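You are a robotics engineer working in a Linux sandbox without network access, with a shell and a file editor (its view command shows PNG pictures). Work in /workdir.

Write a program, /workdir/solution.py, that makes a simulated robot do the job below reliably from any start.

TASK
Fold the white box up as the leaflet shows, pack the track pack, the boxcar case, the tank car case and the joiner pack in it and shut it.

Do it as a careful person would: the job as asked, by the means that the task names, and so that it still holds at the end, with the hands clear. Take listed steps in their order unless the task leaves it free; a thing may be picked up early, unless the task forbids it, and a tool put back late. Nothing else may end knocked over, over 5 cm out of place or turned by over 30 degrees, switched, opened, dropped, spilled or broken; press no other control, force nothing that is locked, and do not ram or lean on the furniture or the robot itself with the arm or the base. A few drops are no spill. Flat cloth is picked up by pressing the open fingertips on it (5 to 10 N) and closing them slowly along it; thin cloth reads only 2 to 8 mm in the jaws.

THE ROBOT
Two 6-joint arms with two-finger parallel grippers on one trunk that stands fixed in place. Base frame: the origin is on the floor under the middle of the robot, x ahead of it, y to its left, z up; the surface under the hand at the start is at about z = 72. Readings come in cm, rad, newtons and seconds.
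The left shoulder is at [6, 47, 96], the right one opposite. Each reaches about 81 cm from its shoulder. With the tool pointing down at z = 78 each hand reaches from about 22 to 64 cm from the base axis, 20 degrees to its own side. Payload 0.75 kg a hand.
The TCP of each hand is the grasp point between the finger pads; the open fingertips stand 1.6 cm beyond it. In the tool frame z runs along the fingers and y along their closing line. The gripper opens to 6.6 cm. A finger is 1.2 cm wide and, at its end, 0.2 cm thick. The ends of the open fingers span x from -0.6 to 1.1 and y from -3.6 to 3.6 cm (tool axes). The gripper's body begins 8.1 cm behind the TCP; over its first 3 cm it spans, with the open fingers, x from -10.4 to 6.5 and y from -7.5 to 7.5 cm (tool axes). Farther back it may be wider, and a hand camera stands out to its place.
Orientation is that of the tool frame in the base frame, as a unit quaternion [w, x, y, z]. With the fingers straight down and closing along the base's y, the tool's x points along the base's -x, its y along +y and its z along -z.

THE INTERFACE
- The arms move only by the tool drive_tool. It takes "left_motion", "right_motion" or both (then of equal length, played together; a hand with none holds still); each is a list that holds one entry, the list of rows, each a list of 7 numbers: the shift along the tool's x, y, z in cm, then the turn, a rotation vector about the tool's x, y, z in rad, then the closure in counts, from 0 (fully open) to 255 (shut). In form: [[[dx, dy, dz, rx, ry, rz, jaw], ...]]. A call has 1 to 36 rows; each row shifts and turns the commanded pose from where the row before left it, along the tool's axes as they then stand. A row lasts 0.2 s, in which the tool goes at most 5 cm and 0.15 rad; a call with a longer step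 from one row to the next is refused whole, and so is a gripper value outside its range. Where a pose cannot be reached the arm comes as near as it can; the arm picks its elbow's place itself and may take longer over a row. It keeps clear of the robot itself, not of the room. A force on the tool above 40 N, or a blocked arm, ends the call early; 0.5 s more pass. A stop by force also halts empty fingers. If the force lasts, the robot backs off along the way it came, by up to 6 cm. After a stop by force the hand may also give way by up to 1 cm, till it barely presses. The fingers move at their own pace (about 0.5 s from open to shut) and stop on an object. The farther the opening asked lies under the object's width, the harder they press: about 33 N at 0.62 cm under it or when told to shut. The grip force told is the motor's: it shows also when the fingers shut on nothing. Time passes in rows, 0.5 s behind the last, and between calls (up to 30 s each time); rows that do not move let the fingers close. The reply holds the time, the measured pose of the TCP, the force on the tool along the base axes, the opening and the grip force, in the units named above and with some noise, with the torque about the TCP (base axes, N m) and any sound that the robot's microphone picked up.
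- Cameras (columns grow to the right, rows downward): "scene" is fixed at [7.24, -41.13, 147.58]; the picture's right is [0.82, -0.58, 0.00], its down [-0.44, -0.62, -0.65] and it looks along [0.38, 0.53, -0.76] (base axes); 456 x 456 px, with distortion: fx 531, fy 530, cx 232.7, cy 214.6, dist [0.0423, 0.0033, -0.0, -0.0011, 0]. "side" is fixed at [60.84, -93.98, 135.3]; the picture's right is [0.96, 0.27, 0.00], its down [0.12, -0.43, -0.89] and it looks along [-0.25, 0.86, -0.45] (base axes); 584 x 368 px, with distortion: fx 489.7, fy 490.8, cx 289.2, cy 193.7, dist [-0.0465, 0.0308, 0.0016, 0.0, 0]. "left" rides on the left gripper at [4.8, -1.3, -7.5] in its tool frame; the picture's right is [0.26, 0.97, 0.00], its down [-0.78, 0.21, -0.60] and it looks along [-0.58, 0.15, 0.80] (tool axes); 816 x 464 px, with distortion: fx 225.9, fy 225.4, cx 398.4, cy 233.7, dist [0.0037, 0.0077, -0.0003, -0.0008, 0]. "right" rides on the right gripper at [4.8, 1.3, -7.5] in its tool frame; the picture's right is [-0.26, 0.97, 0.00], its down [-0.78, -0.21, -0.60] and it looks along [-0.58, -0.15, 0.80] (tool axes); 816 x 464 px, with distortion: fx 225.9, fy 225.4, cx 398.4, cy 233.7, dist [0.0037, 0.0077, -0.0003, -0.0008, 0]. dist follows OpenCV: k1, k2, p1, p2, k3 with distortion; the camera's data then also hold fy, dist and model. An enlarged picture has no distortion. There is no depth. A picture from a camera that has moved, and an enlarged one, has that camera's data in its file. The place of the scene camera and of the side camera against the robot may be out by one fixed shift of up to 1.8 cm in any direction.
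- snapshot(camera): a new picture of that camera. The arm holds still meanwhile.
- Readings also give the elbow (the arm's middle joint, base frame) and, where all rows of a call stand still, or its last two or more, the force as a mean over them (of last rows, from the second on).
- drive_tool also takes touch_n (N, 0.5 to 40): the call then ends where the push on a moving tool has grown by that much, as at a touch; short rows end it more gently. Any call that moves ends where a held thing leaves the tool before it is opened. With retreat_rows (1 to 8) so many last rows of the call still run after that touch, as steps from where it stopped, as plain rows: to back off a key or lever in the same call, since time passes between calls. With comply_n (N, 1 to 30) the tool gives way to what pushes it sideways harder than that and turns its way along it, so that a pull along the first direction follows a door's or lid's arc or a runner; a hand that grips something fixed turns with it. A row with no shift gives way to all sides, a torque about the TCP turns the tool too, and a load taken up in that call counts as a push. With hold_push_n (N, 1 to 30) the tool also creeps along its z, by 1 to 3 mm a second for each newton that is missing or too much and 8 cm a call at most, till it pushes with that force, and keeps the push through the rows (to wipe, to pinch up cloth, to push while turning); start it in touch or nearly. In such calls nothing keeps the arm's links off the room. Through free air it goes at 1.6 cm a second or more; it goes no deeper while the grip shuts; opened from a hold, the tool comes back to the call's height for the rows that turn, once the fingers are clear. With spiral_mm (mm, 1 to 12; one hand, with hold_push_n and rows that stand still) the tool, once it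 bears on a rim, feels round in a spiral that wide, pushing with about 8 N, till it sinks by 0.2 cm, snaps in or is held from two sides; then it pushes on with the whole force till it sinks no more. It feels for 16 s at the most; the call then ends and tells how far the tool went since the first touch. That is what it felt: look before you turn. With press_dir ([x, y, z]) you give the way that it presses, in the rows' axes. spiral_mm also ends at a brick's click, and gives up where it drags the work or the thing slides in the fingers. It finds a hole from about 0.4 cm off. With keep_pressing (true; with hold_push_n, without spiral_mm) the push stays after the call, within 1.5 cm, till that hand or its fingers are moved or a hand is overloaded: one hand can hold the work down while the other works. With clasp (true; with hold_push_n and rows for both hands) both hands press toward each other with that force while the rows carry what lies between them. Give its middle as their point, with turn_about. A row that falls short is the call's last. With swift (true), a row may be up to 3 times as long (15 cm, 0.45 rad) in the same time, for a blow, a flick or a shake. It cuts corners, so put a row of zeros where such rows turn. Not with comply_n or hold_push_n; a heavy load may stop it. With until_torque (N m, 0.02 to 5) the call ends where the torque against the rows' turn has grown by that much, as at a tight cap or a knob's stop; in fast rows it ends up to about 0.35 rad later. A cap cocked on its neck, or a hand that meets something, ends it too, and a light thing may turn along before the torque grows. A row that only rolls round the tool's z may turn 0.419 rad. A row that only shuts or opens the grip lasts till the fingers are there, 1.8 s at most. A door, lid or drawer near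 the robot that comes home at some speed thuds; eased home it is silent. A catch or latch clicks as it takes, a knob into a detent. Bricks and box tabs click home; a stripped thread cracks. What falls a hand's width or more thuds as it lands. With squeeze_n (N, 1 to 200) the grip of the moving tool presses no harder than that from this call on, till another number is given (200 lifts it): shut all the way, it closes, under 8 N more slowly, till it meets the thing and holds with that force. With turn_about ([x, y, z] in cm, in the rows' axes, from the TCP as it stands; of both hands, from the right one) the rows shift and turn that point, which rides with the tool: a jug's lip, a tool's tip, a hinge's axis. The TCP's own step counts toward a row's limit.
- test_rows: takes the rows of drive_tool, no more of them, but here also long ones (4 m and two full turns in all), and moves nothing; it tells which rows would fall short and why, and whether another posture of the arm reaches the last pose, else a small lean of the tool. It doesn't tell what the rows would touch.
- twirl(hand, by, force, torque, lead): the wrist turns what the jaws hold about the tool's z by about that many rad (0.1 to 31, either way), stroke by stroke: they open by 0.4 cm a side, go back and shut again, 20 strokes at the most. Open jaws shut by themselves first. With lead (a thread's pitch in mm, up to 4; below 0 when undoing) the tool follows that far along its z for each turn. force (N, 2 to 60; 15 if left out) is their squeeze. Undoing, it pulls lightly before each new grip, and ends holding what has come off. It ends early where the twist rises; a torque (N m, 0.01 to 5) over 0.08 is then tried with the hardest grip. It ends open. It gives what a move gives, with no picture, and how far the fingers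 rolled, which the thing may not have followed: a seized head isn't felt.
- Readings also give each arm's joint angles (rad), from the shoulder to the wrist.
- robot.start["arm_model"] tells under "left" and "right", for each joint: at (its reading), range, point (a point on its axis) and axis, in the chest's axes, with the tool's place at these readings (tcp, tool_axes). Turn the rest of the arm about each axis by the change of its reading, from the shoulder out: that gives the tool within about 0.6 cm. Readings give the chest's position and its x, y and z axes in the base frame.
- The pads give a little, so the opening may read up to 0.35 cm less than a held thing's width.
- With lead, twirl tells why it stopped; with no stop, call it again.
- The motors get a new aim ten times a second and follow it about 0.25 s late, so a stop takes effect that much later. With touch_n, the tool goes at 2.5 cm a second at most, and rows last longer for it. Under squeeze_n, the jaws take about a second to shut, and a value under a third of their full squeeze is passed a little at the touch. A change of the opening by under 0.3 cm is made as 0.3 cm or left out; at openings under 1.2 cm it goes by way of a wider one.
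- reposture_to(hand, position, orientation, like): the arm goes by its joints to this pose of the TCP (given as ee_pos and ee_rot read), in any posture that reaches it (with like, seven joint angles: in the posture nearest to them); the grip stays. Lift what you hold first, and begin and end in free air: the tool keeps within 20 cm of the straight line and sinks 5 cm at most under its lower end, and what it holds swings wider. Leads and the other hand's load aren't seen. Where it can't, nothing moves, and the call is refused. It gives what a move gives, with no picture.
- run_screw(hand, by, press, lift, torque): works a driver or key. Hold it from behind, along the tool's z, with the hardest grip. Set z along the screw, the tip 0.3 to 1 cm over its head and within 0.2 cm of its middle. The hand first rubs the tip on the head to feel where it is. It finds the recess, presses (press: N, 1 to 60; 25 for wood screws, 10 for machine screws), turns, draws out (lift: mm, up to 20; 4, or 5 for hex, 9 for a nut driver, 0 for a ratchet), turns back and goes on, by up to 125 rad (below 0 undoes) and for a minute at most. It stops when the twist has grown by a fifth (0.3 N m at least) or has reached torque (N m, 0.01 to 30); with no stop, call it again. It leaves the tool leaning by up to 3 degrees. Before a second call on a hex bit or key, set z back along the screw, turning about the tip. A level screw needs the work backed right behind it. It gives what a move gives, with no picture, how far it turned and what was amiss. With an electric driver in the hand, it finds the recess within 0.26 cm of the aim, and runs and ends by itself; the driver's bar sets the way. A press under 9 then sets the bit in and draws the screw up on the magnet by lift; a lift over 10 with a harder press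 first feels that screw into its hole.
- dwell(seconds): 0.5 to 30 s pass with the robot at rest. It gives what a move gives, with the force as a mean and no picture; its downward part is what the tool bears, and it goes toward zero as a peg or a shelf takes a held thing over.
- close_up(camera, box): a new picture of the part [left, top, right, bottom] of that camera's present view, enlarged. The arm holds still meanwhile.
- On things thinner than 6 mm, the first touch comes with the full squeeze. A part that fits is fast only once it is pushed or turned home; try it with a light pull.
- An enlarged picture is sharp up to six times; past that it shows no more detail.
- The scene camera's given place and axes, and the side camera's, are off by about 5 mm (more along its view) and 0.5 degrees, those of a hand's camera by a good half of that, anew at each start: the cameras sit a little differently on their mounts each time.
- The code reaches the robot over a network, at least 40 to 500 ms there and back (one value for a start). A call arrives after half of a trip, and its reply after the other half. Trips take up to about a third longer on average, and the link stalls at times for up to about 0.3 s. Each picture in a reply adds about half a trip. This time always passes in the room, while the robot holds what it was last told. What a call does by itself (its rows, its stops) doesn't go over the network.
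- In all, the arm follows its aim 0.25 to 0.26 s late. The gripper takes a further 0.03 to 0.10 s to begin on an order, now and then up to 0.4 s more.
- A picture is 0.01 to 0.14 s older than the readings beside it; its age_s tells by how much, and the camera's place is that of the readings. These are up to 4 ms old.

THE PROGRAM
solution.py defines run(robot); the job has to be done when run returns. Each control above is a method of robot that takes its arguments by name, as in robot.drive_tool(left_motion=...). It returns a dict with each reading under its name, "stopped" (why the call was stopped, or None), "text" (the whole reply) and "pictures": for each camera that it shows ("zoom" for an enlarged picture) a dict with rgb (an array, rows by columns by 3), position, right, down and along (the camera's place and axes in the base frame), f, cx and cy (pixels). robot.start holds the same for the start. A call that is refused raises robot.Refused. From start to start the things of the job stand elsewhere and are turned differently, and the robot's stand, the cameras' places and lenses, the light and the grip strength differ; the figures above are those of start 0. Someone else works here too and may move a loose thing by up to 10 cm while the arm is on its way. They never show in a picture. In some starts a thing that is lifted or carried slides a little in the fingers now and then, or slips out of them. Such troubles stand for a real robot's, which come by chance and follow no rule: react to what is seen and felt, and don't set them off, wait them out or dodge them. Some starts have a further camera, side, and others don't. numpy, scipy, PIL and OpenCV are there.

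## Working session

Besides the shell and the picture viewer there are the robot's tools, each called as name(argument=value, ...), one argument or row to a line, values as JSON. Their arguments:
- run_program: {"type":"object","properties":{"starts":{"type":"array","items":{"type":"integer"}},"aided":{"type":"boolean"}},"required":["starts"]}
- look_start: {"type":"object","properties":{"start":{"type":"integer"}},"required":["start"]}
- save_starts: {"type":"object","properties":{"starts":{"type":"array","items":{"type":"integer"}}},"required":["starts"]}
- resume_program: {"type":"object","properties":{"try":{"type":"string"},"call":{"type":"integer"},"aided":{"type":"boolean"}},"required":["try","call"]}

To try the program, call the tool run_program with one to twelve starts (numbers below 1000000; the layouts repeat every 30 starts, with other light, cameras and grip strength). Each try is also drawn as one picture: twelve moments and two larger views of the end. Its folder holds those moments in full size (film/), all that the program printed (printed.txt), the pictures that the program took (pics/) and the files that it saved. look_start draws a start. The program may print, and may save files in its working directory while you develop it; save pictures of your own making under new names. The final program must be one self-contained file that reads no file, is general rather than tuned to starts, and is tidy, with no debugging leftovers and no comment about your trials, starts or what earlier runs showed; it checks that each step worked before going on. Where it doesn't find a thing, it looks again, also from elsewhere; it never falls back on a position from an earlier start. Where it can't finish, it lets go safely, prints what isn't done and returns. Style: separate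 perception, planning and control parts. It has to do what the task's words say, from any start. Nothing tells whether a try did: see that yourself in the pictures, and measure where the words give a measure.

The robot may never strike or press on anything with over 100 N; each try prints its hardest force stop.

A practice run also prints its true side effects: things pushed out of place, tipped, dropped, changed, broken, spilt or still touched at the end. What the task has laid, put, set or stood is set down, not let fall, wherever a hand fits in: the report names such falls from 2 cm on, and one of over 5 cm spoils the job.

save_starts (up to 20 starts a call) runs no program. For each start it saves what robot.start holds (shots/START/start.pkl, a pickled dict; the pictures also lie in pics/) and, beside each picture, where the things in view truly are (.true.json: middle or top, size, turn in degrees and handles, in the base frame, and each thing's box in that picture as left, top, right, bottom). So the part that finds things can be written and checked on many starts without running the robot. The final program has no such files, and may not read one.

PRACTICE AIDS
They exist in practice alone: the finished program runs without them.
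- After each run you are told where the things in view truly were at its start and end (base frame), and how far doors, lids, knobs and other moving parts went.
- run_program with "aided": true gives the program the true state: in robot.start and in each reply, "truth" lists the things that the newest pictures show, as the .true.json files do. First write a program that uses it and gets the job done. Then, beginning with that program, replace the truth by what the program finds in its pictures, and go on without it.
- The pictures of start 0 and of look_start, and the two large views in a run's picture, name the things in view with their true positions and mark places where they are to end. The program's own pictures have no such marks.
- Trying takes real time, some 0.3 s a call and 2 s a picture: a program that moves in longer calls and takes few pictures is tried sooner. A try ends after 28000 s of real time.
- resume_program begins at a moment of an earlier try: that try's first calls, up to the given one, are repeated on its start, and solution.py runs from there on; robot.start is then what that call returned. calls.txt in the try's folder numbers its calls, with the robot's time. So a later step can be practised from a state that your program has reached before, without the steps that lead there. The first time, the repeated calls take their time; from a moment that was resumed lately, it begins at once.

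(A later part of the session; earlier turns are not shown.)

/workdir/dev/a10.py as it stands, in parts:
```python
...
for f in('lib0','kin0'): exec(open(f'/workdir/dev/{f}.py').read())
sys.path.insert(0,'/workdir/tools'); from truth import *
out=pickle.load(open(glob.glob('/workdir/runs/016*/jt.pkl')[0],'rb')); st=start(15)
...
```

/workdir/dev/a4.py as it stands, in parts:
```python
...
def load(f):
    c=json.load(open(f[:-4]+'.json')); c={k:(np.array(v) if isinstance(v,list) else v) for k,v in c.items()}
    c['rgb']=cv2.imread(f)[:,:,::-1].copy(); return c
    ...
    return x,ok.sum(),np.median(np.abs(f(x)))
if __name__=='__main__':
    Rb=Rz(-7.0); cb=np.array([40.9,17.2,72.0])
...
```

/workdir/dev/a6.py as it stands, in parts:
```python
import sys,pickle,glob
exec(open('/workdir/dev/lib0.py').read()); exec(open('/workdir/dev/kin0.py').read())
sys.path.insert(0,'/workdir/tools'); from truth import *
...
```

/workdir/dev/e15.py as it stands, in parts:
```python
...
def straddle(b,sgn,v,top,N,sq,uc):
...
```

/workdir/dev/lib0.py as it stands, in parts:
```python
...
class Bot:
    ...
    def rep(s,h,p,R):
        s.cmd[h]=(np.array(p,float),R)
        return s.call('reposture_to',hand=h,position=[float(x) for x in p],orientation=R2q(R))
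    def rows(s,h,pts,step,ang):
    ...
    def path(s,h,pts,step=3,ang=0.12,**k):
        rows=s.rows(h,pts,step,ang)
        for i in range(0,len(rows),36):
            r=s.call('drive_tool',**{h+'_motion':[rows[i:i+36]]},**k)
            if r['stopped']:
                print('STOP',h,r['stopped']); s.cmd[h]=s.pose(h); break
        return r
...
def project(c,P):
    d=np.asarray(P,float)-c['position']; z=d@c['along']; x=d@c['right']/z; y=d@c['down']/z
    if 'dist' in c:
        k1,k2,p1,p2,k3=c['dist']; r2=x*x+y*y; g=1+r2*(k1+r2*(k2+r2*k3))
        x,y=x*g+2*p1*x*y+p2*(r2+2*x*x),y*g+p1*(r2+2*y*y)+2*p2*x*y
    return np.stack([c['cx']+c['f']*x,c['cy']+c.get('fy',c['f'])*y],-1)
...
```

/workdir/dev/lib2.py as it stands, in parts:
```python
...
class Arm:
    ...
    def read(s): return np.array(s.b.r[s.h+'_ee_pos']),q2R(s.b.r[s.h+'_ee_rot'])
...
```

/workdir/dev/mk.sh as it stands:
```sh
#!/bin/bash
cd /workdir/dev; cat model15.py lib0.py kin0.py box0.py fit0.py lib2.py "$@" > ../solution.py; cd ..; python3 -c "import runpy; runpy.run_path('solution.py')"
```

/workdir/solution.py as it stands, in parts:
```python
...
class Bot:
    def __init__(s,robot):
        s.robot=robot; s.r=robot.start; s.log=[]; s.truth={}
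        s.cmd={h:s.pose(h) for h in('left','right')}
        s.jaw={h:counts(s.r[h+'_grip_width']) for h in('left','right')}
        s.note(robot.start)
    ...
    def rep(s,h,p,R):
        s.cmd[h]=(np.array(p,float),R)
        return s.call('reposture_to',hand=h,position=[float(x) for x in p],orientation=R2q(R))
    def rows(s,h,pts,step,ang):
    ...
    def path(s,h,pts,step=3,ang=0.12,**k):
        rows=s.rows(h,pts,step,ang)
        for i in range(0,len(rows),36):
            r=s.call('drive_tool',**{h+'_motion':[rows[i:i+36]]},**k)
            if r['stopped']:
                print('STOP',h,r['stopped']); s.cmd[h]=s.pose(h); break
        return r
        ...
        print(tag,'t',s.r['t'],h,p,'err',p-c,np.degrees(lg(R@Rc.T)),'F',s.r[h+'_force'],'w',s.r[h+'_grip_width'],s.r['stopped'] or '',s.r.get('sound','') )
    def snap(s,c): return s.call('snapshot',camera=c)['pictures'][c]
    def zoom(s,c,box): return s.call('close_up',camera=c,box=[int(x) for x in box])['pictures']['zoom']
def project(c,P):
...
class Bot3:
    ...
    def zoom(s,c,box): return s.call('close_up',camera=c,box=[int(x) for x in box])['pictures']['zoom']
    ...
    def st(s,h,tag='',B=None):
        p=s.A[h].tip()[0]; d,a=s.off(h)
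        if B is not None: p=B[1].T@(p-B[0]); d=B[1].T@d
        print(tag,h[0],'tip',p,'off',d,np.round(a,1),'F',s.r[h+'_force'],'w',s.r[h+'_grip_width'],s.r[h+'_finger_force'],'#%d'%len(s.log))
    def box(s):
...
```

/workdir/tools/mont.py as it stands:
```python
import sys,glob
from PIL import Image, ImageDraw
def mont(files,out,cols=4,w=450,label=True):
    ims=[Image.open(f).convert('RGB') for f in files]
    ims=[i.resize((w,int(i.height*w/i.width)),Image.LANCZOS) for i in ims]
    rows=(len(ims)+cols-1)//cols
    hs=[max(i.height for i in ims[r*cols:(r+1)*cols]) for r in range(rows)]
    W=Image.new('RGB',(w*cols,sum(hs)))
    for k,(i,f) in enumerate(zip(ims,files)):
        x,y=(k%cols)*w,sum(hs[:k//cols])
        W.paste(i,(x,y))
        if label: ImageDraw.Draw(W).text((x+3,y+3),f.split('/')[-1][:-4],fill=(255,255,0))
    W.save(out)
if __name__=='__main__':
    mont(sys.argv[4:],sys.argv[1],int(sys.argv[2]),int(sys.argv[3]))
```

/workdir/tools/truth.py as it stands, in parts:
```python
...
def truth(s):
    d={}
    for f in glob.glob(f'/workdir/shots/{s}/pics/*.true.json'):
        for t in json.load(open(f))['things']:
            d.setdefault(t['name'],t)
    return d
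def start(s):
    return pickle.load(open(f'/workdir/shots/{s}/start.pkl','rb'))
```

```bash
cd /workdir
cat tools/truth.py; python3 - <<'E'
import sys; sys.path.insert(0,'tools')
from truth import *
import numpy as np
T=truth(15); print(T.keys()); print(T['swap meet box leaflet'] if 'swap meet box leaflet' in T else '')
for s in range(30):
    T=truth(s); b=T['white box']; L=T.get('swap meet box leaflet'); B=T.get('packing board')
    it=[T[k]['centre'][:2] for k in ('boxcar case','tank car case','track pack','joiner pack') if k in T]
    print(s,b['centre'][:2],b['yaw'],'| leaf',L and (L['centre'][:2],L['yaw']),'| board',B and (B['centre'][:2],B['yaw']),'| items',it[0],it[-1], 'side' in start(s)['pictures'])
E
```

```text
import json,glob,pickle,os
def truth(s):
    d={}
    for f in glob.glob(f'/workdir/shots/{s}/pics/*.true.json'):
        for t in json.load(open(f))['things']:
            d.setdefault(t['name'],t)
    return d
def start(s):
    return pickle.load(open(f'/workdir/shots/{s}/start.pkl','rb'))
dict_keys(['white box', 'track pack', 'white box inside', 'boxcar case', 'tank car case', 'joiner pack', 'packing board', 'white box front wall', 'white box left side', 'white box wall top', 'white box left front ear', 'white box back wall', 'white box right side', 'white box inner wall', 'white box left back ear', 'white box right front ear'])

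0 [40.9, 17.2] -7.0 | leaf None | board ([43.8, -13.5], -96.0) | items [33.3, -12.4] [54.2, -14.7] True
1 [41.6, 10.6] 13.0 | leaf None | board ([35.5, -21.2], -64.0) | items [26.0, -25.7] [45.0, -16.6] True
2 [40.1, 28.5] 29.0 | leaf None | board ([43.3, -8.0], -104.0) | items [33.0, -5.6] [53.5, -10.5] True
3 [47.4, 24.8] -11.0 | leaf None | board ([44.0, -4.4], -99.0) | items [33.6, -2.7] [54.4, -6.0] True
4 [47.0, 20.9] 16.0 | leaf None | board ([43.0, -11.8], -85.0) | items [32.6, -12.7] [53.5, -10.8] True
5 [33.8, 22.3] -21.0 | leaf None | board ([41.3, -7.9], 114.0) | items [50.9, -3.6] [31.8, -12.2] True
6 [32.6, 26.6] 33.0 | leaf None | board ([43.8, -8.7], 130.0) | items [51.8, -1.9] [35.8, -15.5] True
7 [42.2, 20.7] -16.0 | leaf None | board ([43.3, -16.8], 83.0) | items [53.7, -18.0] [32.9, -15.5] True
8 [41.2, 6.9] -11.0 | leaf None | board ([48.8, -17.7], 70.0) | items [58.6, -21.3] [38.9, -14.2] True
9 [39.1, 21.7] -8.0 | leaf None | board ([42.5, -11.1], -94.0) | items [32.0, -10.3] [53.0, -11.8] True
10 [36.0, 9.5] 1.0 | leaf None | board ([48.8, -22.4], -94.0) | items [38.3, -21.6] [59.2, -23.2] True
11 [37.3, 34.9] 32.0 | leaf ([67.1, 40.5], -87.0) | board ([40.4, -2.9], 115.0) | items [49.9, 1.6] [30.9, -7.4] True
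12 [43.6, 21.5] -7.0 | leaf None | board ([49.3, -13.7], -2.0) | items [48.9, -24.1] [49.6, -3.2] True
13 [48.8, 28.7] -4.0 | leaf None | board ([51.7, -9.3], 68.0) | items [61.4, -13.3] [42.0, -5.3] True
14 [31.1, 34.9] -16.0 | leaf ([65.4, 37.9], -87.0) | board None | items [54.9, -6.8] [35.0, 0.1] True
15 [36.1, 13.2] 12.0 | leaf None | board ([39.0, -18.2], -93.0) | items [28.5, -17.6] [49.4, -18.8] True
16 [47.1, 30.4] -1.0 | leaf None | board None | items [41.5, -6.3] [62.5, -6.2] True
17 [48.5, 27.7] 4.0 | leaf None | board ([53.2, -8.3], 7.0) | items [54.6, -18.7] [51.8, 2.2] True
18 [39.0, 25.4] 4.0 | leaf None | board ([37.3, -7.8], -59.0) | items [28.3, -13.2] [46.3, -2.4] True
19 [32.1, 18.4] 13.0 | leaf None | board None | items [52.3, -5.7] [33.9, -15.8] True
20 [50.6, 23.8] 6.0 | leaf None | board ([53.1, -7.5], 70.0) | items [63.0, -11.1] [43.3, -3.8] True
21 [45.4, 22.8] -23.0 | leaf None | board ([48.8, -7.4], 116.0) | items [58.2, -2.8] [39.4, -12.0] True
22 [48.7, 25.7] 20.0 | leaf None | board None | items [41.9, -5.1] [61.8, -11.7] True
23 [48.2, 18.5] -8.0 | leaf None | board ([50.9, -15.1], -93.0) | items [40.4, -14.6] [61.4, -15.6] True
24 [42.0, 7.1] 14.0 | leaf None | board ([54.4, -25.5], 97.0) | items [64.8, -24.1] [44.0, -26.9] True
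25 [37.4, 16.9] 18.0 | leaf None | board ([43.2, -12.9], 86.0) | items [53.7, -13.6] [32.8, -12.3] True
26 [40.8, 16.3] 17.0 | leaf None | board ([54.6, -23.1], 105.0) | items [64.8, -20.4] [44.4, -25.8] True
27 [42.8, 18.1] 13.0 | leaf None | board ([41.7, -11.8], -95.0) | items [31.2, -10.8] [52.1, -12.8] True
28 [42.2, 14.6] 12.0 | leaf None | board ([47.1, -19.9], -80.0) | items [36.7, -21.6] [57.4, -18.1] True
29 [42.8, 32.2] 0.0 | leaf None | board ([42.1, -6.6], 47.0) | items [49.7, -13.7] [34.4, 0.6] True
```

```bash
cd /workdir && python3 tools/mont.py pics/t.png 5 330 $(for s in 0 1 2 3 4 5 6 7 8 9 10 11 12 13 14; do echo shots/$s/pics/000_scene.png; done) 2>&1 | tail -1; ls shots/0/pics
```

```text
000_left.json
000_left.png
000_left.true.json
000_right.json
000_right.png
000_right.true.json
000_scene.json
000_scene.png
000_scene.true.json
000_side.json
000_side.png
000_side.true.json
```

View /workdir/pics/t.png

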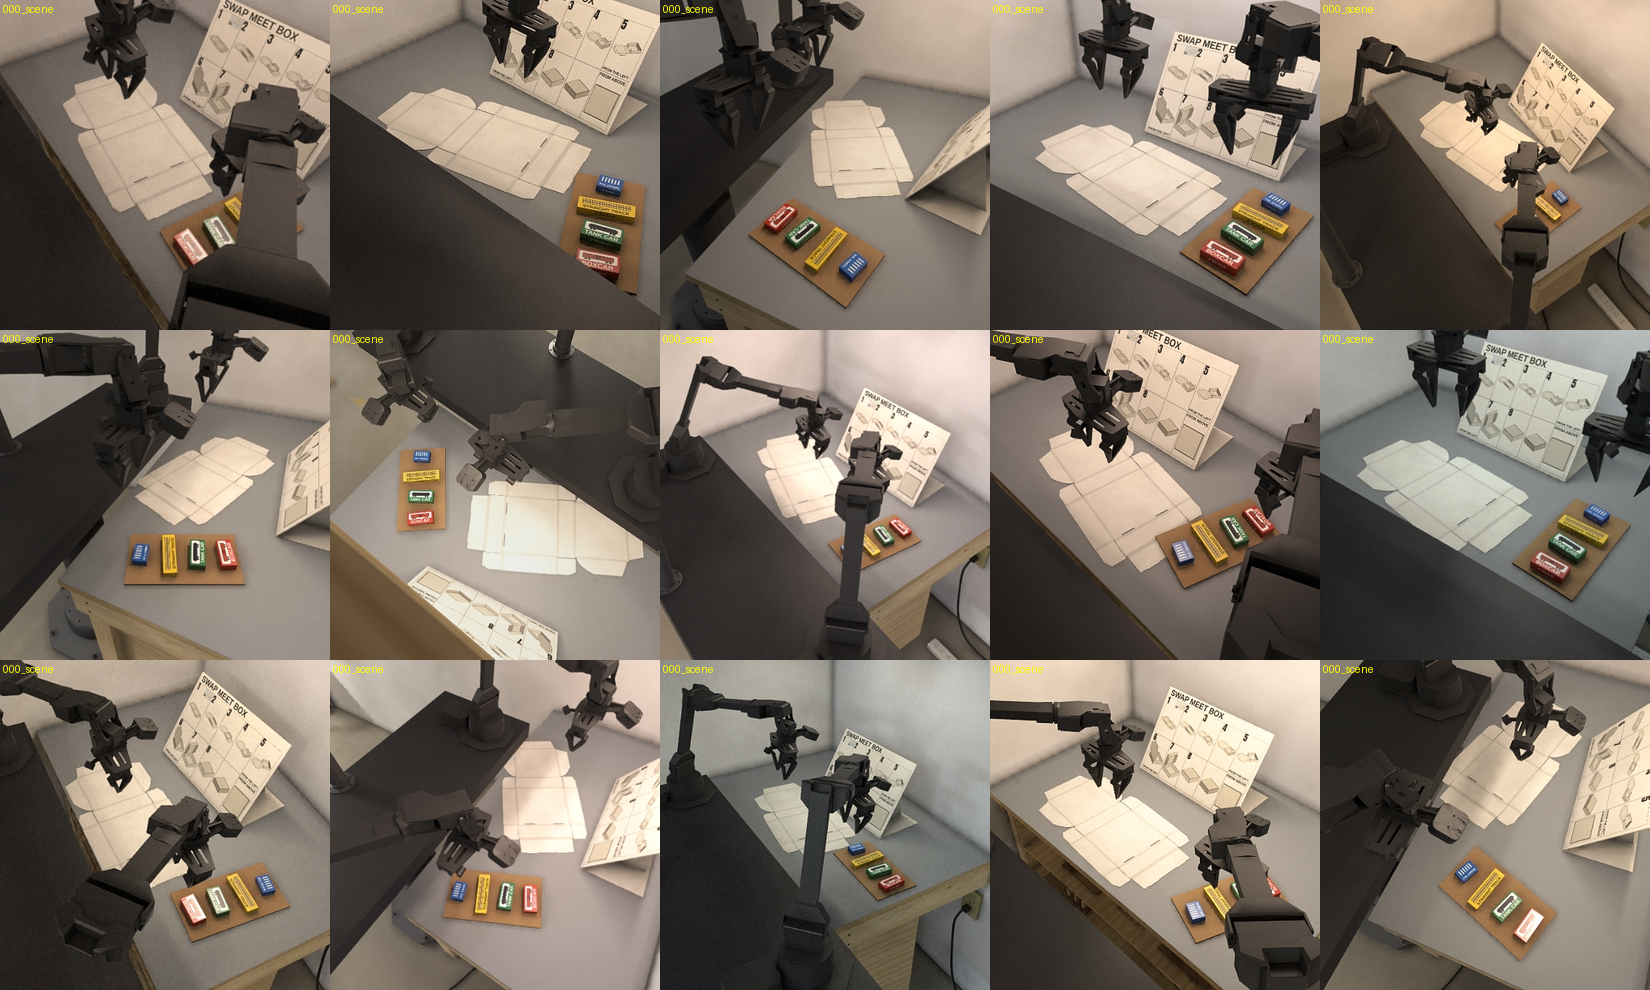

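```bash
cd /workdir
cat > tools/top.py <<'E'
import sys; sys.path.insert(0,'/workdir/tools'); sys.path.insert(0,'/workdir/dev')
from truth import *
import numpy as np, cv2
exec(open('/workdir/dev/lib0.py').read())
def top(c,S=3):
    X,Y=np.meshgrid(np.arange(100,0,-1/S),np.arange(90,-60,-1/S),indexing='ij')
    P=np.stack([X,Y,np.full_like(X,72)],-1); p=project(c,P).astype(np.float32)
    d=P-c['position']; z=d@c['along']; bad=(z<1)|(np.hypot(d@c['right'],d@c['down'])>2.3*z); p[bad]=-9
    im=cv2.remap(c['rgb'],p[...,0],p[...,1],cv2.INTER_LINEAR)
    for x in range(0,100,20): cv2.line(im,(0,(100-x)*S),(999,(100-x)*S),(0,120,255),1)
    for y in range(-60,90,20): cv2.line(im,((90-y)*S,0),((90-y)*S,999),(255,0,0) if y==0 else (0,120,255),1)
    return im
if __name__=='__main__':
    rows=[]
    for s in map(int,sys.argv[1:]):
        st=start(s); r=np.hstack([top(st['pictures'][c]) for c in('side','scene','left')]); cv2.putText(r,str(s),(5,25),0,0.9,(255,255,0),2); rows.append(r)
    cv2.imwrite('/workdir/pics/t.png',np.vstack(rows)[...,::-1])
E
python3 tools/top.py 15 8 24 16
```

```text
(no output)
```

View /workdir/pics/t.png

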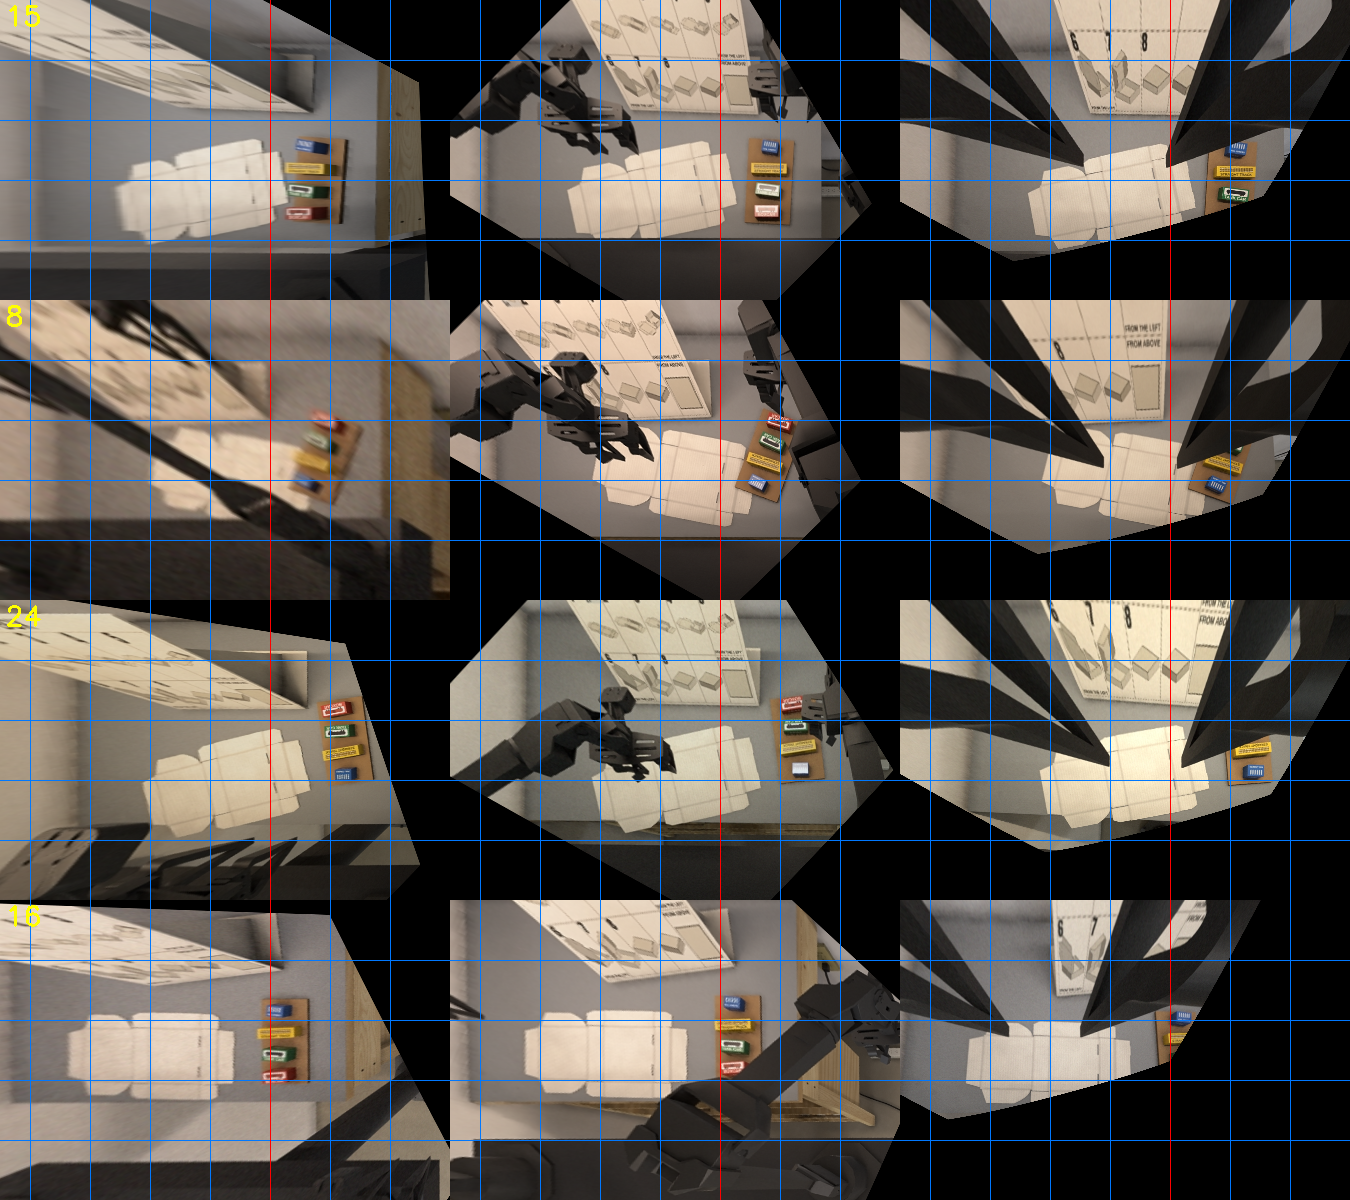

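```bash
cd /workdir && cat > dev/k3.py <<'E'
import numpy as np, cv2, pickle, time
from scipy import ndimage
from scipy.optimize import least_squares
from scipy.spatial.transform import Rotation
np.set_printoptions(precision=2,suppress=True,linewidth=200)
X,Y,Z=np.eye(3)
TABLE=72.0
TIP=1.6
OPEN=6.59
def turn(axis,deg): return rotation(np.radians(deg)*np.asarray(axis,float))
def rotation(v): return cv2.Rodrigues(np.asarray(v,float))[0]
def rotvec(R): return Rotation.from_matrix(R).as_rotvec()
def unit(v): return np.asarray(v,float)/np.linalg.norm(v)
def wrap(a): return (a+np.pi)%(2*np.pi)-np.pi
class Kinematics:
    """Waist, shoulder, elbow and a spherical wrist; poses are those of the point between the fingertips."""
    JOINTS=[0,1,3,4,5,6]
    def __init__(s,model,chest):
        at,pts=np.array(model['at'])[s.JOINTS],np.array(model['point'])[s.JOINTS]+chest
        s.range=np.array(model['range'])[s.JOINTS]
        s.shoulder=pts[1]; s.sign=np.sign(model['axis'][0][2])
        upper=pts[2]-pts[1]
        s.upper,s.fore=np.linalg.norm(upper),np.linalg.norm(pts[4]-pts[2])
        s.hand=np.linalg.norm(np.array(model['tcp'])+chest-pts[4])+TIP
        s.crook=np.arccos(upper[2]/s.upper)-at[1]
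    def chain(s,q):
        A=rotation(Z*s.sign*q[0]); B=A@rotation(Y*(q[1]+q[2])); C=B@rotation(Z*s.sign*q[3]); R=C@rotation(Y*q[4])@rotation(Z*s.sign*q[5])
        elbow=s.shoulder+s.upper*(A@rotation(Y*(q[1]+s.crook)))[:,2]; wrist=elbow+s.fore*B[:,2]
        pts=np.array([s.shoulder,s.shoulder,elbow,wrist,wrist,wrist])
        axes=np.array([s.sign*Z,A[:,1],A[:,1],s.sign*B[:,2],C[:,1],s.sign*R[:,2]])
        return wrist+s.hand*R[:,2],R,pts,axes
    def forward(s,q): return s.chain(q)[:2]
    def inverse(s,p,R):
        d=p-s.hand*R[:,2]-s.shoulder; r=np.linalg.norm(d)
        if not 5<r<s.upper+s.fore: return None
        az,down=np.arctan2(d[1],d[0]),np.arccos(d[2]/r)
        up=down-np.arccos((r*r+s.upper**2-s.fore**2)/(2*r*s.upper)); fo=down+np.arccos((r*r+s.fore**2-s.upper**2)/(2*r*s.fore))
        W=(rotation(Z*az)@rotation(Y*fo)).T@R
        return np.array([s.sign*az,up-s.crook,fo-up+s.crook,s.sign*np.arctan2(W[1,2],W[0,2]),np.arccos(np.clip(W[2,2],-1,1)),s.sign*np.arctan2(W[2,1],-W[2,0])])
    def margin(s,q): return -1.0 if q is None else min((q-s.range[:,0]).min(),(s.range[:,1]-q).min(),q[2]-s.crook-0.15,q[4]-0.1)
E
python3 - <<'E'
exec(open('dev/k3.py').read())
import sys; sys.path.insert(0,'tools')
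from truth import *
for n in (15,3):
  st=start(n)
  for h in('left','right'):
    K=Kinematics(st['arm_model'][h],np.array([0,0,96.])); print(K.upper,K.fore,K.hand,np.degrees(K.crook),K.shoulder,K.sign)
L=pickle.load(open('runs/028_start15/log.pkl','rb'))+pickle.load(open('runs/017_start15/log.pkl','rb'))
for h in('left','right'):
    K=Kinematics(start(15)['arm_model'][h],np.array([0,0,96.])); E=[];D=[]
    for l in L:
        r=l['reply']
        if 't' not in r: continue
        q=np.array(r[h+'_joint angles'])[K.JOINTS]; p,R=K.forward(q); a=r[h+'_ee_rot']; Rm=Rotation.from_quat([*a[1:],a[0]]).as_matrix(); pm=np.array(r[h+'_ee_pos'])+TIP*Rm[:,2]
        E.append(np.r_[p-pm,np.degrees(rotvec(R@Rm.T))]); D.append(K.inverse(pm,Rm)-q)
    print(h,np.mean(E,0),np.std(E,0),1e3*np.mean(D,0),1e3*np.std(D,0))
t=time.time()
for i in range(1000): K.inverse(pm,Rm)
print(time.time()-t)
E
```

```text
30.584944008449654 29.996263100593044 21.575319772158842 11.231871890398304 [ 6. 47. 96.] -1.0
30.589627326922443 29.996881504583104 21.574826657570775 11.233337772051408 [  6. -47.  96.] 1.0
30.587320902622384 30.00351646057509 21.574518767669975 11.217324641231587 [ 6. 47. 96.] -1.0
30.585542336208455 30.001103313045004 21.56558038224784 11.221466514375997 [  6. -47.  96.] 1.0
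left [-0.    0.01 -0.    0.06  0.01 -0.04] [0.03 0.03 0.03 0.05 0.07 0.07] [-0.22 -0.43  0.59  1.31 -0.82 -0.65] [0.77 0.74 0.88 1.57 1.4  2.04]
right [-0.03 -0.   -0.01 -0.01  0.04  0.06] [0.02 0.02 0.02 0.05 0.04 0.05] [-0.13  0.2  -0.3  -0.31 -0.62  1.08] [0.41 0.95 1.57 0.74 1.27 0.77]
0.04991888999938965
```

```bash
cd /workdir && cat > dev/m3.py <<'E'
# ---- box model
def mirror(poly): return [(-u,v) for u,v in poly]
def both(half): return half+mirror(half)[::-1]
WING=[(8.8,14.1),(9.8,14.4),(10.7,15.0),(12.0,16.5),(13.45,19.0),(13.45,27.85),(8.95,29.6),(8.8,29.6)]
FEAR=[(9.37,-8.22),(14.2,-8.22),(14.2,-12.3),(13.2,-14.3),(9.37,-14.3)]
BEAR=[(9.37,8.22),(14.2,8.22),(14.2,12.0),(13.2,13.9),(9.37,13.9)]
SIDE=[(9.1,-8.22),(14.35,-8.22),(14.35,8.22),(9.1,8.22)]
PANELS={
 'floor':(None,(0,0),(1,0),both([(9.1,-8.45),(9.1,8.45)])),
 'right side':('floor',(9.1,0),(1,0),SIDE),
 'left side':('floor',(-9.1,0),(-1,0),mirror(SIDE)),
 'right front ear':('right side',(11.8,-8.22),(0,-1),FEAR),
 'left front ear':('left side',(-11.8,-8.22),(0,-1),mirror(FEAR)),
 'right back ear':('right side',(11.8,8.22),(0,1),BEAR),
 'left back ear':('left side',(-11.8,8.22),(0,1),mirror(BEAR)),
 'front wall':('floor',(0,-8.45),(0,-1),both([(9.22,-8.45),(9.22,-13.65)])),
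 'wall top':('front wall',(0,-13.65),(0,-1),both([(8.93,-13.65),(8.93,-14.13)])),
 'inner wall':('wall top',(0,-14.13),(0,-1),both([(8.9,-14.13),(8.6,-19.28),(6.8,-19.28),(6.6,-19.47),(3.5,-19.47),(3.3,-19.28)])),
 'back wall':('floor',(0,8.45),(0,1),both([(9.22,8.45),(9.22,13.69)])),
 'lid':('back wall',(0,13.69),(0,1),both([(8.8,13.69),(8.8,30.0)])),
 'right lid wing':('lid',(8.8,23),(1,0),WING),
 'left lid wing':('lid',(-8.8,23),(-1,0),mirror(WING)),
 'lid flap':('lid',(0,30.0),(0,1),both([(8.55,30.0),(7.3,34.6)])),
}
MID=0.08
class Box:
    def __init__(s,x,y,yaw,angles=None):
        s.x,s.y,s.yaw=x,y,yaw; s.angles={**dict.fromkeys(PANELS,0.0),**(angles or {})}
    @property
    def R(s): return turn(Z,s.yaw)
    def at(s,u,v,z=0.0): return np.array([s.x,s.y,TABLE])+s.R@[u,v,z]
    def but(s,**k): return Box(s.x,s.y,s.yaw,{**s.angles,**{n.replace('_',' '):a for n,a in k.items()}})
    def frame(s,name):
        parent,pivot,out,_=PANELS[name]
        if parent is None: return s.R,s.at(0,0,MID)
        R,t=s.frame(parent); c=np.array([*pivot,0.0]); H=turn(np.cross([*out,0],Z),s.angles[name])
        return R@H,t+R@(c-H@c)
    def on(s,name,u,v,n=0.0):
        R,t=s.frame(name); return t+R@[u,v,n]
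# ---- control
FRIC=np.array([3,12,10,3,3,6])*1e-3
STIFF=np.array([50,140,120,20,50,12.])
CAL={15:{'left':[0.28,0.6,-0.62,-1.04,0.68,0.5],'right':[0.53,-0.45,1.01,0.6,-3.21,-1.81]},
     10:{'left':[1.75,0.59,-0.37,-4.76,-0.21,2.12],'right':[-0.6,-0.83,1.08,2.43,-0.77,0.94]}}
class Trouble(Exception): pass
def tool(closing,along=-Z):
    z=unit(along); y=unit(closing-z*(closing@z)); return np.stack([np.cross(y,z),y,z],1)
class Arm:
    def __init__(s,rig,name,offsets):
        s.rig,s.name=rig,name; s.kin=Kinematics(rig.reply['arm_model'][name],np.array([0,0,96.])); s.offsets=np.radians(offsets)
        s.w=OPEN; s.sync()
    def read(s):
        r=s.rig.reply; R=Rotation.from_quat(np.roll(r[s.name+'_ee_rot'],-1)).as_matrix()
        return np.array(r[s.name+'_ee_pos'])+TIP*R[:,2],R
    def joints(s):
        q=s.kin.inverse(*s.read()); told=np.array(s.rig.reply[s.name+'_joint angles'])[Kinematics.JOINTS]
        return (told if q is None or np.abs(q-told).max()>0.02 else q)+s.offsets
    def pose(s): return s.kin.forward(s.joints())
    @property
    def width(s): return s.rig.reply[s.name+'_grip_width']
    def sync(s):
        s.q=s.joints(); s.p,s.R=s.pose(); s.F=np.zeros(3); s.lead=np.zeros(6); s.bias=np.zeros(6); s.cmd=s.read()
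    def solve(s,p,R):
        q=s.kin.inverse(p,R)
        if q is None or s.kin.margin(q-s.offsets)<0: raise Trouble('%s hand cannot reach %s %s'%(s.name,p,q))
        return q
    def aim(s,q,F):
        p,R,pts,axes=s.kin.chain(q); up,fore,z=unit(pts[2]-pts[1]),unit(pts[3]-pts[2]),R[:,2]
        masses=np.array([0*z,18*up+6*fore+3*z,11*fore+z,7*z,6*z,0*z])
        sag=(np.cross(masses,-Z)*axes).sum(1)*1e-3; load=np.cross(axes,p-pts)@F/100/STIFF
        return s.kin.forward(q-s.offsets-sag+s.lead+s.bias+load)
    def row(s,q,F,w):
        s.lead=np.clip(s.lead+3*(q-s.q),-FRIC,FRIC); s.q=q
        (p0,R0),(p,R)=s.cmd,s.aim(q,F); s.cmd=p,R
        return [*map(float,R0.T@(p-TIP*R[:,2]-p0+TIP*R0[:,2])),*map(float,rotvec(R0.T@R)),float(np.clip(255*(1-w/OPEN),0,255))]
    def need(s,g,step,ang):
        if 'q' in g:
            dq=np.abs(g['q']-s.q); return max(dq[:3].sum()*60/step,dq.sum()/ang,0)
        return max(np.linalg.norm(g.get('p',s.p)-s.p)/step,np.linalg.norm(rotvec(s.R.T@g.get('R',s.R)))/ang,np.linalg.norm(g.get('F',s.F)-s.F)/6)
    def rows(s,g,n):
        q0,p0,R0,w0,F0=s.q,s.p,s.R,s.w,s.F
        p,R=s.kin.forward(g['q']) if 'q' in g else (np.array(g.get('p',p0),float),g.get('R',R0))
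        w,F,d=g.get('w',w0),np.array(g.get('F',F0),float),rotvec(R0.T@R)
        ts=np.arange(1,n+1)/n
        qs=[q0+(g['q']-q0)*t if 'q' in g else s.solve(p0+(p-p0)*t,R0@rotation(d*t)) for t in ts]
        if np.abs(np.diff([q0]+qs,axis=0)).max()>1: raise Trouble('wrist wraps')
        s.p,s.R,s.w,s.F=p,R,w,F
        return [s.row(q,F0+(F-F0)*t,w0+(w-w0)*t) for q,t in zip(qs,ts)]
    def go(s,*segs,**k): return s.rig.play([{s.name:g} for g in segs],**k)
    def to(s,p=None,R=None,w=None,F=None,**k): return s.go({n:v for n,v in dict(p=p,R=R,w=w,F=F).items() if v is not None},**k)
    def by(s,d,**k): return s.to(s.p+d,**k)
    def error(s): return s.pose()[0]-s.p
    def settle(s,n=2,tol=0.08):
        for i in range(n):
            if np.linalg.norm(s.error())<tol: break
            s.bias+=0.8*(s.q-s.joints()); s.to()
    def travel(s,p,R,w=None,high=12):
        """up, across by the joints, down"""
        z=TABLE+high; segs=[]; s.bias*=0
        if s.p[2]<z-0.5: segs.append(dict(p=np.r_[s.p[:2],z],F=np.zeros(3)))
        segs.append(dict(q=s.solve(np.r_[p[:2],max(z,p[2])],R),w=s.w if w is None else w))
        segs.append(dict(p=p,R=R))
        return s.go(*segs,step=4,ang=0.13)
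    def show(s,tag,box=None):
        p,R=s.pose(); d=p-s.p
        if box: p,d=box.R.T@(p-box.at(0,0)),box.R.T@d
        r=s.rig.reply; print(tag,s.name[0],p,'off',d,np.round(np.degrees(rotvec(R@s.R.T)),1),'F',r[s.name+'_force'],'w',s.width,r[s.name+'_finger_force'],'#%d'%len(s.rig.log))
class Rig:
    def __init__(s,robot,cal):
        s.robot=robot; s.reply=robot.start; s.log=[]; s.truth={}; s.note(robot.start)
        s.left,s.right=Arm(s,'left',cal['left']),Arm(s,'right',cal['right']); s.arms={'left':s.left,'right':s.right}
    def note(s,r):
        s.seen={t['name'].replace('white box ',''):t for t in r.get('truth') or []}; s.truth.update(s.seen)
    def call(s,name,**k):
        r=getattr(s.robot,name)(**k)
        if 't' in r: s.reply=r
        s.note(r)
        s.log.append(dict(name=name,args=k,reply={a:b for a,b in r.items() if a!='pictures'},pics={c:{a:b for a,b in p.items() if a!='rgb'} for c,p in r.get('pictures',{}).items()}))
        return r
    def save(s): pickle.dump(s.log,open('log.pkl','wb'))
    def snap(s,c): return s.call('snapshot',camera=c)['pictures'][c]
    def wait(s,t): s.call('dwell',seconds=t)
    def play(s,segs,step=3,ang=0.1,**k):
        hands=[h for h in s.arms if any(h in g for g in segs)]; rows={h:[] for h in hands}
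        for g in segs:
            n=max(1,*(int(np.ceil(s.arms[h].need(g.get(h,{}),step,ang)-1e-6)) for h in hands))
            for h in hands: rows[h]+=s.arms[h].rows(g.get(h,{}),n)
        for i in range(0,len(rows[hands[0]]),36):
            r=s.call('drive_tool',**{h+'_motion':[rows[h][i:i+36]] for h in hands},**k)
            for l in r['text'].split('\n'):
                if 'sound' in l or 'heard' in l or 'short' in l: print('  TEXT',l[:200])
            if r['stopped']:
                print('STOP',r['stopped'][:120],'#%d'%len(s.log))
                for a in s.arms.values(): a.sync()
                return False
        return True
    def reset(s,arm,p,R):
        arm.F=np.zeros(3); arm.lead*=0; arm.bias*=0; arm.q=arm.solve(p,R); arm.p,arm.R=np.array(p,float),R; arm.cmd=c=arm.aim(arm.q,arm.F)
        s.call('reposture_to',hand=arm.name,position=[float(x) for x in c[0]-TIP*c[1][:,2]],orientation=[float(x) for x in np.roll(Rotation.from_matrix(c[1]).as_quat(),1)])
    def look(s,tag=None,cam='scene',zoom=None):
        if zoom is None: s.snap(cam)
        else:
            c=s.robot.start['pictures'].get(cam) or s.snap(cam); u,v=project(c,zoom[0]); H,W=c['rgb'].shape[:2]; hv=zoom[1]; hu=hv*W/H
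            u=np.clip(u,hu,W-hu); v=np.clip(v,hv,H-hv); s.call('close_up',camera=cam,box=[int(x) for x in(u-hu,v-hv,u+hu,v+hv)])
        t=s.truth['white box']; b=Box(*t['centre'][:2],t['yaw'],{k:v['now'] for k,v in s.truth.items() if 'now' in v})
        if tag: print('  LOOK',tag,t['centre'],t['yaw'],t.get('tilt'),{''.join(w[0] for w in k.split()):v['now'] for k,v in s.seen.items() if abs(v.get('now',0))>1.5},'#%d'%len(s.log))
        return b
def project(c,P):
    d=np.asarray(P,float)-c['position']; z=d@c['along']; x=d@c['right']/z; y=d@c['down']/z
    if 'dist' in c:
        k1,k2,p1,p2,k3=c['dist']; r2=x*x+y*y; g=1+r2*(k1+r2*(k2+r2*k3))
        x,y=x*g+2*p1*x*y+p2*(r2+2*x*x),y*g+p1*(r2+2*y*y)+2*p2*x*y
    return np.stack([c['cx']+c['f']*x,c['cy']+c.get('fy',c['f'])*y],-1)
DOWN=np.diag([-1.,1,-1])
E
cat > dev/p3.py <<'E'
def slide(rig,box,x,y,yaw,arm=None,at=(0,0),closing=X):
    a=arm or rig.left; goal=Box(x,y,yaw)
    a.travel(box.at(*at,1.5),tool(box.R@closing),OPEN); a.settle()
    a.to(box.at(*at,0.1),F=-8*Z,step=0.7); a.to(goal.at(*at,0.1),tool(goal.R@closing),step=1.2,ang=0.05); a.settle(1,0.3)
    a.by(2*Z,F=0*Z)
def crease(box,name,along=0):
    parent,pivot,out,_=PANELS[name]; n=box.R@[*out,0]; e=np.cross(n,Z)
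    return box.at(*pivot)+along*e,n,e
def pry(rig,name,L,roll,hold,side=1,along=0,N=13,sq=20,d=0.4):
    a=rig.left; box=rig.look(); C,n,e=crease(box,name,along); rest=box.angles[name]+(box.angles['wall top'] if name=='inner wall' else 0)
    span=L*np.cos(np.radians(rest))+d; w0=min(OPEN,span+0.6); R=tool(side*n); p=C+n*(w0/2-d)
    a.travel(p+1.2*Z,R,w0,high=7); a.settle()
    a.to(p,F=-N*Z,step=0.5); a.w=max(0,span-1.3); a.to(squeeze_n=sq); w1=a.width
    pivot=p-n*w1/2; pose=lambda t: dict(p=pivot+turn(e,t)@(p-pivot),R=turn(e,t)@R)
    a.go(*[pose(t) for t in np.linspace(0,roll,int(roll/3)+1)[1:]]); w2=a.width
    t1=rig.look().angles; rig.wait(hold); t2=rig.look().angles; w3=a.width
    back=max(0,0.58*(rest+roll)-rest)
    a.go(*[pose(t) for t in np.linspace(roll,back,4)[1:]]); a.to(F=0*Z); a.by(0.3*Z,w=w0); a.by(6*Z)
    t3=rig.look().angles; f=lambda t: round(t[name]+(t['wall top'] if name=='inner wall' else 0),1)
    print(name,'rest',round(rest,1),'roll',roll,'span %.2f'%span,'w',w1,w2,w3,'angle',f(t1),f(t2),'->',f(t3),'#%d'%len(rig.log))
    return f(t3)
E
cat > dev/e18.py <<'E'
def run(robot):
    rig=Rig(robot,CAL[15])
    try:
        rig.right.travel(np.array([30,-35,100.]),DOWN)
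        box=rig.look('start'); slide(rig,box,39.5,24,0); rig.look('slid')
        for name,L,side in (('right side',5.25,1),('left side',5.25,-1)):
            r=0
            for i in range(5):
                r=pry(rig,name,L,11 if r<4 else 39,25,side)
                if r>33: break
        rig.look('end')
    except Trouble as e: print(e)
    finally: rig.save()
E
cat > dev/mk.sh <<'E'
#!/bin/bash
cd /workdir/dev; cat k3.py m3.py p3.py "$@" > ../solution.py; cd ..; python3 -c "import runpy; runpy.run_path('solution.py')"
E
dev/mk.sh e18.py
```

```text
(no output)
```

run_program(
  starts=[15],
  aided=true,
)

```text
start 15: the program ran to its end; ended at 430 s after 161 calls; force stops 1, the hardest at 40 N; side effects: none; picture: runs/029_start15/film.png
truly, at the start (base frame, cm): white box middle [36.1, 13.2, 72.1], turned 12.0 degrees; track pack middle [42.5, -18.4, 73.5], turned -91.0 degrees; white box inside top [36.1, 13.4, 72.2], turned 12.0 degrees; boxcar case middle [28.5, -17.6, 73.6], turned -90.0 degrees; tank car case middle [35.5, -18.0, 73.6], turned -97.0 degrees; joiner pack middle [49.4, -18.8, 73.6], turned -99.0 degrees; packing board middle [39.0, -18.2, 72.3], turned -93.0 degrees; white box front wall middle [38.4, 2.4, 72.1], turned to -0.0 degrees (shut 90.0, open 0.0); white box left side middle [24.6, 10.9, 72.1], turned to -0.0 degrees (shut 90.0, open 0.0); white box wall top middle [38.9, -0.4, 72.1], turned to -0.0 degrees (shut 90.0, open 0.0); white box left front ear middle [26.9, 0.0, 72.1], turned to -0.0 degrees (shut 90.0, open 0.0); white box back wall middle [33.8, 24.1, 72.1], turned to -0.0 degrees (shut 90.0, open 0.0); white box right side middle [47.6, 15.6, 72.1], turned to -0.0 degrees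 (shut 90.0, open 0.0); white box inner wall middle [39.5, -3.1, 72.1], turned to 0.0 degrees (shut 90.0, open 0.0); white box left back ear middle [22.4, 21.6, 72.1], turned to 0.0 degrees (shut 90.0, open 0.0); white box right front ear middle [49.8, 4.7, 72.1], turned to -0.0 degrees (shut 90.0, open 0.0)
truly, at the end (base frame, cm): white box middle [42.2, 21.3, 72.1], turned 14.0 degrees; track pack middle [42.5, -18.4, 73.5], turned -91.0 degrees; white box inside top [42.2, 21.4, 72.2], turned 14.0 degrees; boxcar case middle [28.5, -17.6, 73.6], turned -90.0 degrees; tank car case middle [35.5, -18.0, 73.6], turned -97.0 degrees; joiner pack middle [49.4, -18.8, 73.6], turned -99.0 degrees; white box left side middle [30.9, 18.4, 72.1], turned to 0.3 degrees (shut 90.0, open 0.0); white box left back ear middle [28.3, 29.1, 72.2], turned to 0.9 degrees (shut 90.0, open 0.0); white box left front ear middle [33.6, 7.6, 72.1], turned to 0.5 degrees (shut 90.0, open 0.0); white box front wall middle [44.9, 10.5, 72.1], turned to 0.0 degrees (shut 90.0, open 0.0); white box back wall middle [39.6, 32.0, 72.1], turned to 0.0 degrees (shut 90.0, open 0.0); white box wall top middle [45.6, 7.8, 72.1], turned to -0.0 degrees (shut 90.0, open 0.0); white box inner wall middle [46.3, 5.1, 72.1], turned to -0.0 degrees (shut 90.0, open 0.0); white box left lid wing middle [26.4, 40.1, 72.1], turned to 0.1 degrees (shut 90.0, open 0.0); white box right side middle [53.6, 24.1, 72.1], turned to 0.2 degrees (shut 90.0, open 0.0); white box lid middle [37.0, 42.4, 72.1], turned to -0.0 degrees (shut 90.0, open 0.0)
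truly, parts that move: white box front wall turns from 90 (shut) to 0 (open) degrees: -0 at the start, -0 to 0.7 on the way, 0 at the end; white box left side turns from 90 (shut) to 0 (open) degrees: -0 at the start, -0 to 0.9 on the way, 0.3 at the end; white box wall top turns from 90 (shut) to 0 (open) degrees: -0 at the start, -0 to -0 on the way, -0 at the end; white box left front ear turns from 90 (shut) to 0 (open) degrees: -0 at the start, -0 to 0.5 on the way, 0.5 at the end; white box back wall turns from 90 (shut) to 0 (open) degrees: -0 at the start, -0 to 0.3 on the way, 0 at the end; white box right side turns from 90 (shut) to 0 (open) degrees: -0 at the start, -0 to 12.3 on the way, 0.2 at the end; white box inner wall turns from 90 (shut) to 0 (open) degrees: 0 at the start, 0 to 0 on the way, -0 at the end; white box left back ear turns from 90 (shut) to 0 (open) degrees: 0 at the start, 0 to 1 on the way, 0.9 at the end
  LOOK start [36.1, 13.2, 72.1] 12.0 0 {} #2
  LOOK slid [39.6, 23.0, 72.1] 12.0 0 {} #10
right side rest 0.2 roll 11 span 5.65 w 5.93 4.46 4.44 angle 0.1 0.2 -> 0.2 #25
right side rest 0.2 roll 11 span 5.65 w 5.76 4.33 4.3 angle 0.3 0.3 -> 0.3 #40
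right side rest 0.3 roll 11 span 5.65 w 5.9 4.92 4.25 angle 12.3 0.1 -> 0.0 #55
STOP stopped in row 1 (left hand): the force on the tool passed its limit at 40 N (the readings are from after the stop); the #61
right side rest 0.0 roll 11 span 5.65 w 5.74 4.54 4.54 angle 1.0 1.0 -> 1.0 #70
right side rest 1.0 roll 11 span 5.65 w 5.9 4.43 4.4 angle 0.2 0.3 -> 0.3 #85
left side rest 0.1 roll 11 span 5.65 w 4.66 4.31 4.3 angle 0.2 0.2 -> 0.2 #100
left side rest 0.2 roll 11 span 5.65 w 5.3 4.3 4.28 angle 0.3 0.3 -> 0.3 #115
left side rest 0.3 roll 11 span 5.65 w 4.61 4.27 4.25 angle 0.2 0.2 -> 0.2 #130
left side rest 0.2 roll 11 span 5.65 w 5.4 4.3 4.3 angle 0.5 0.5 -> 0.5 #145
left side rest 0.5 roll 11 span 5.65 w 5.27 4.34 4.32 angle 0.3 0.3 -> 0.3 #160
  LOOK end [42.2, 21.3, 72.1] 14.0 0 {} #161
```

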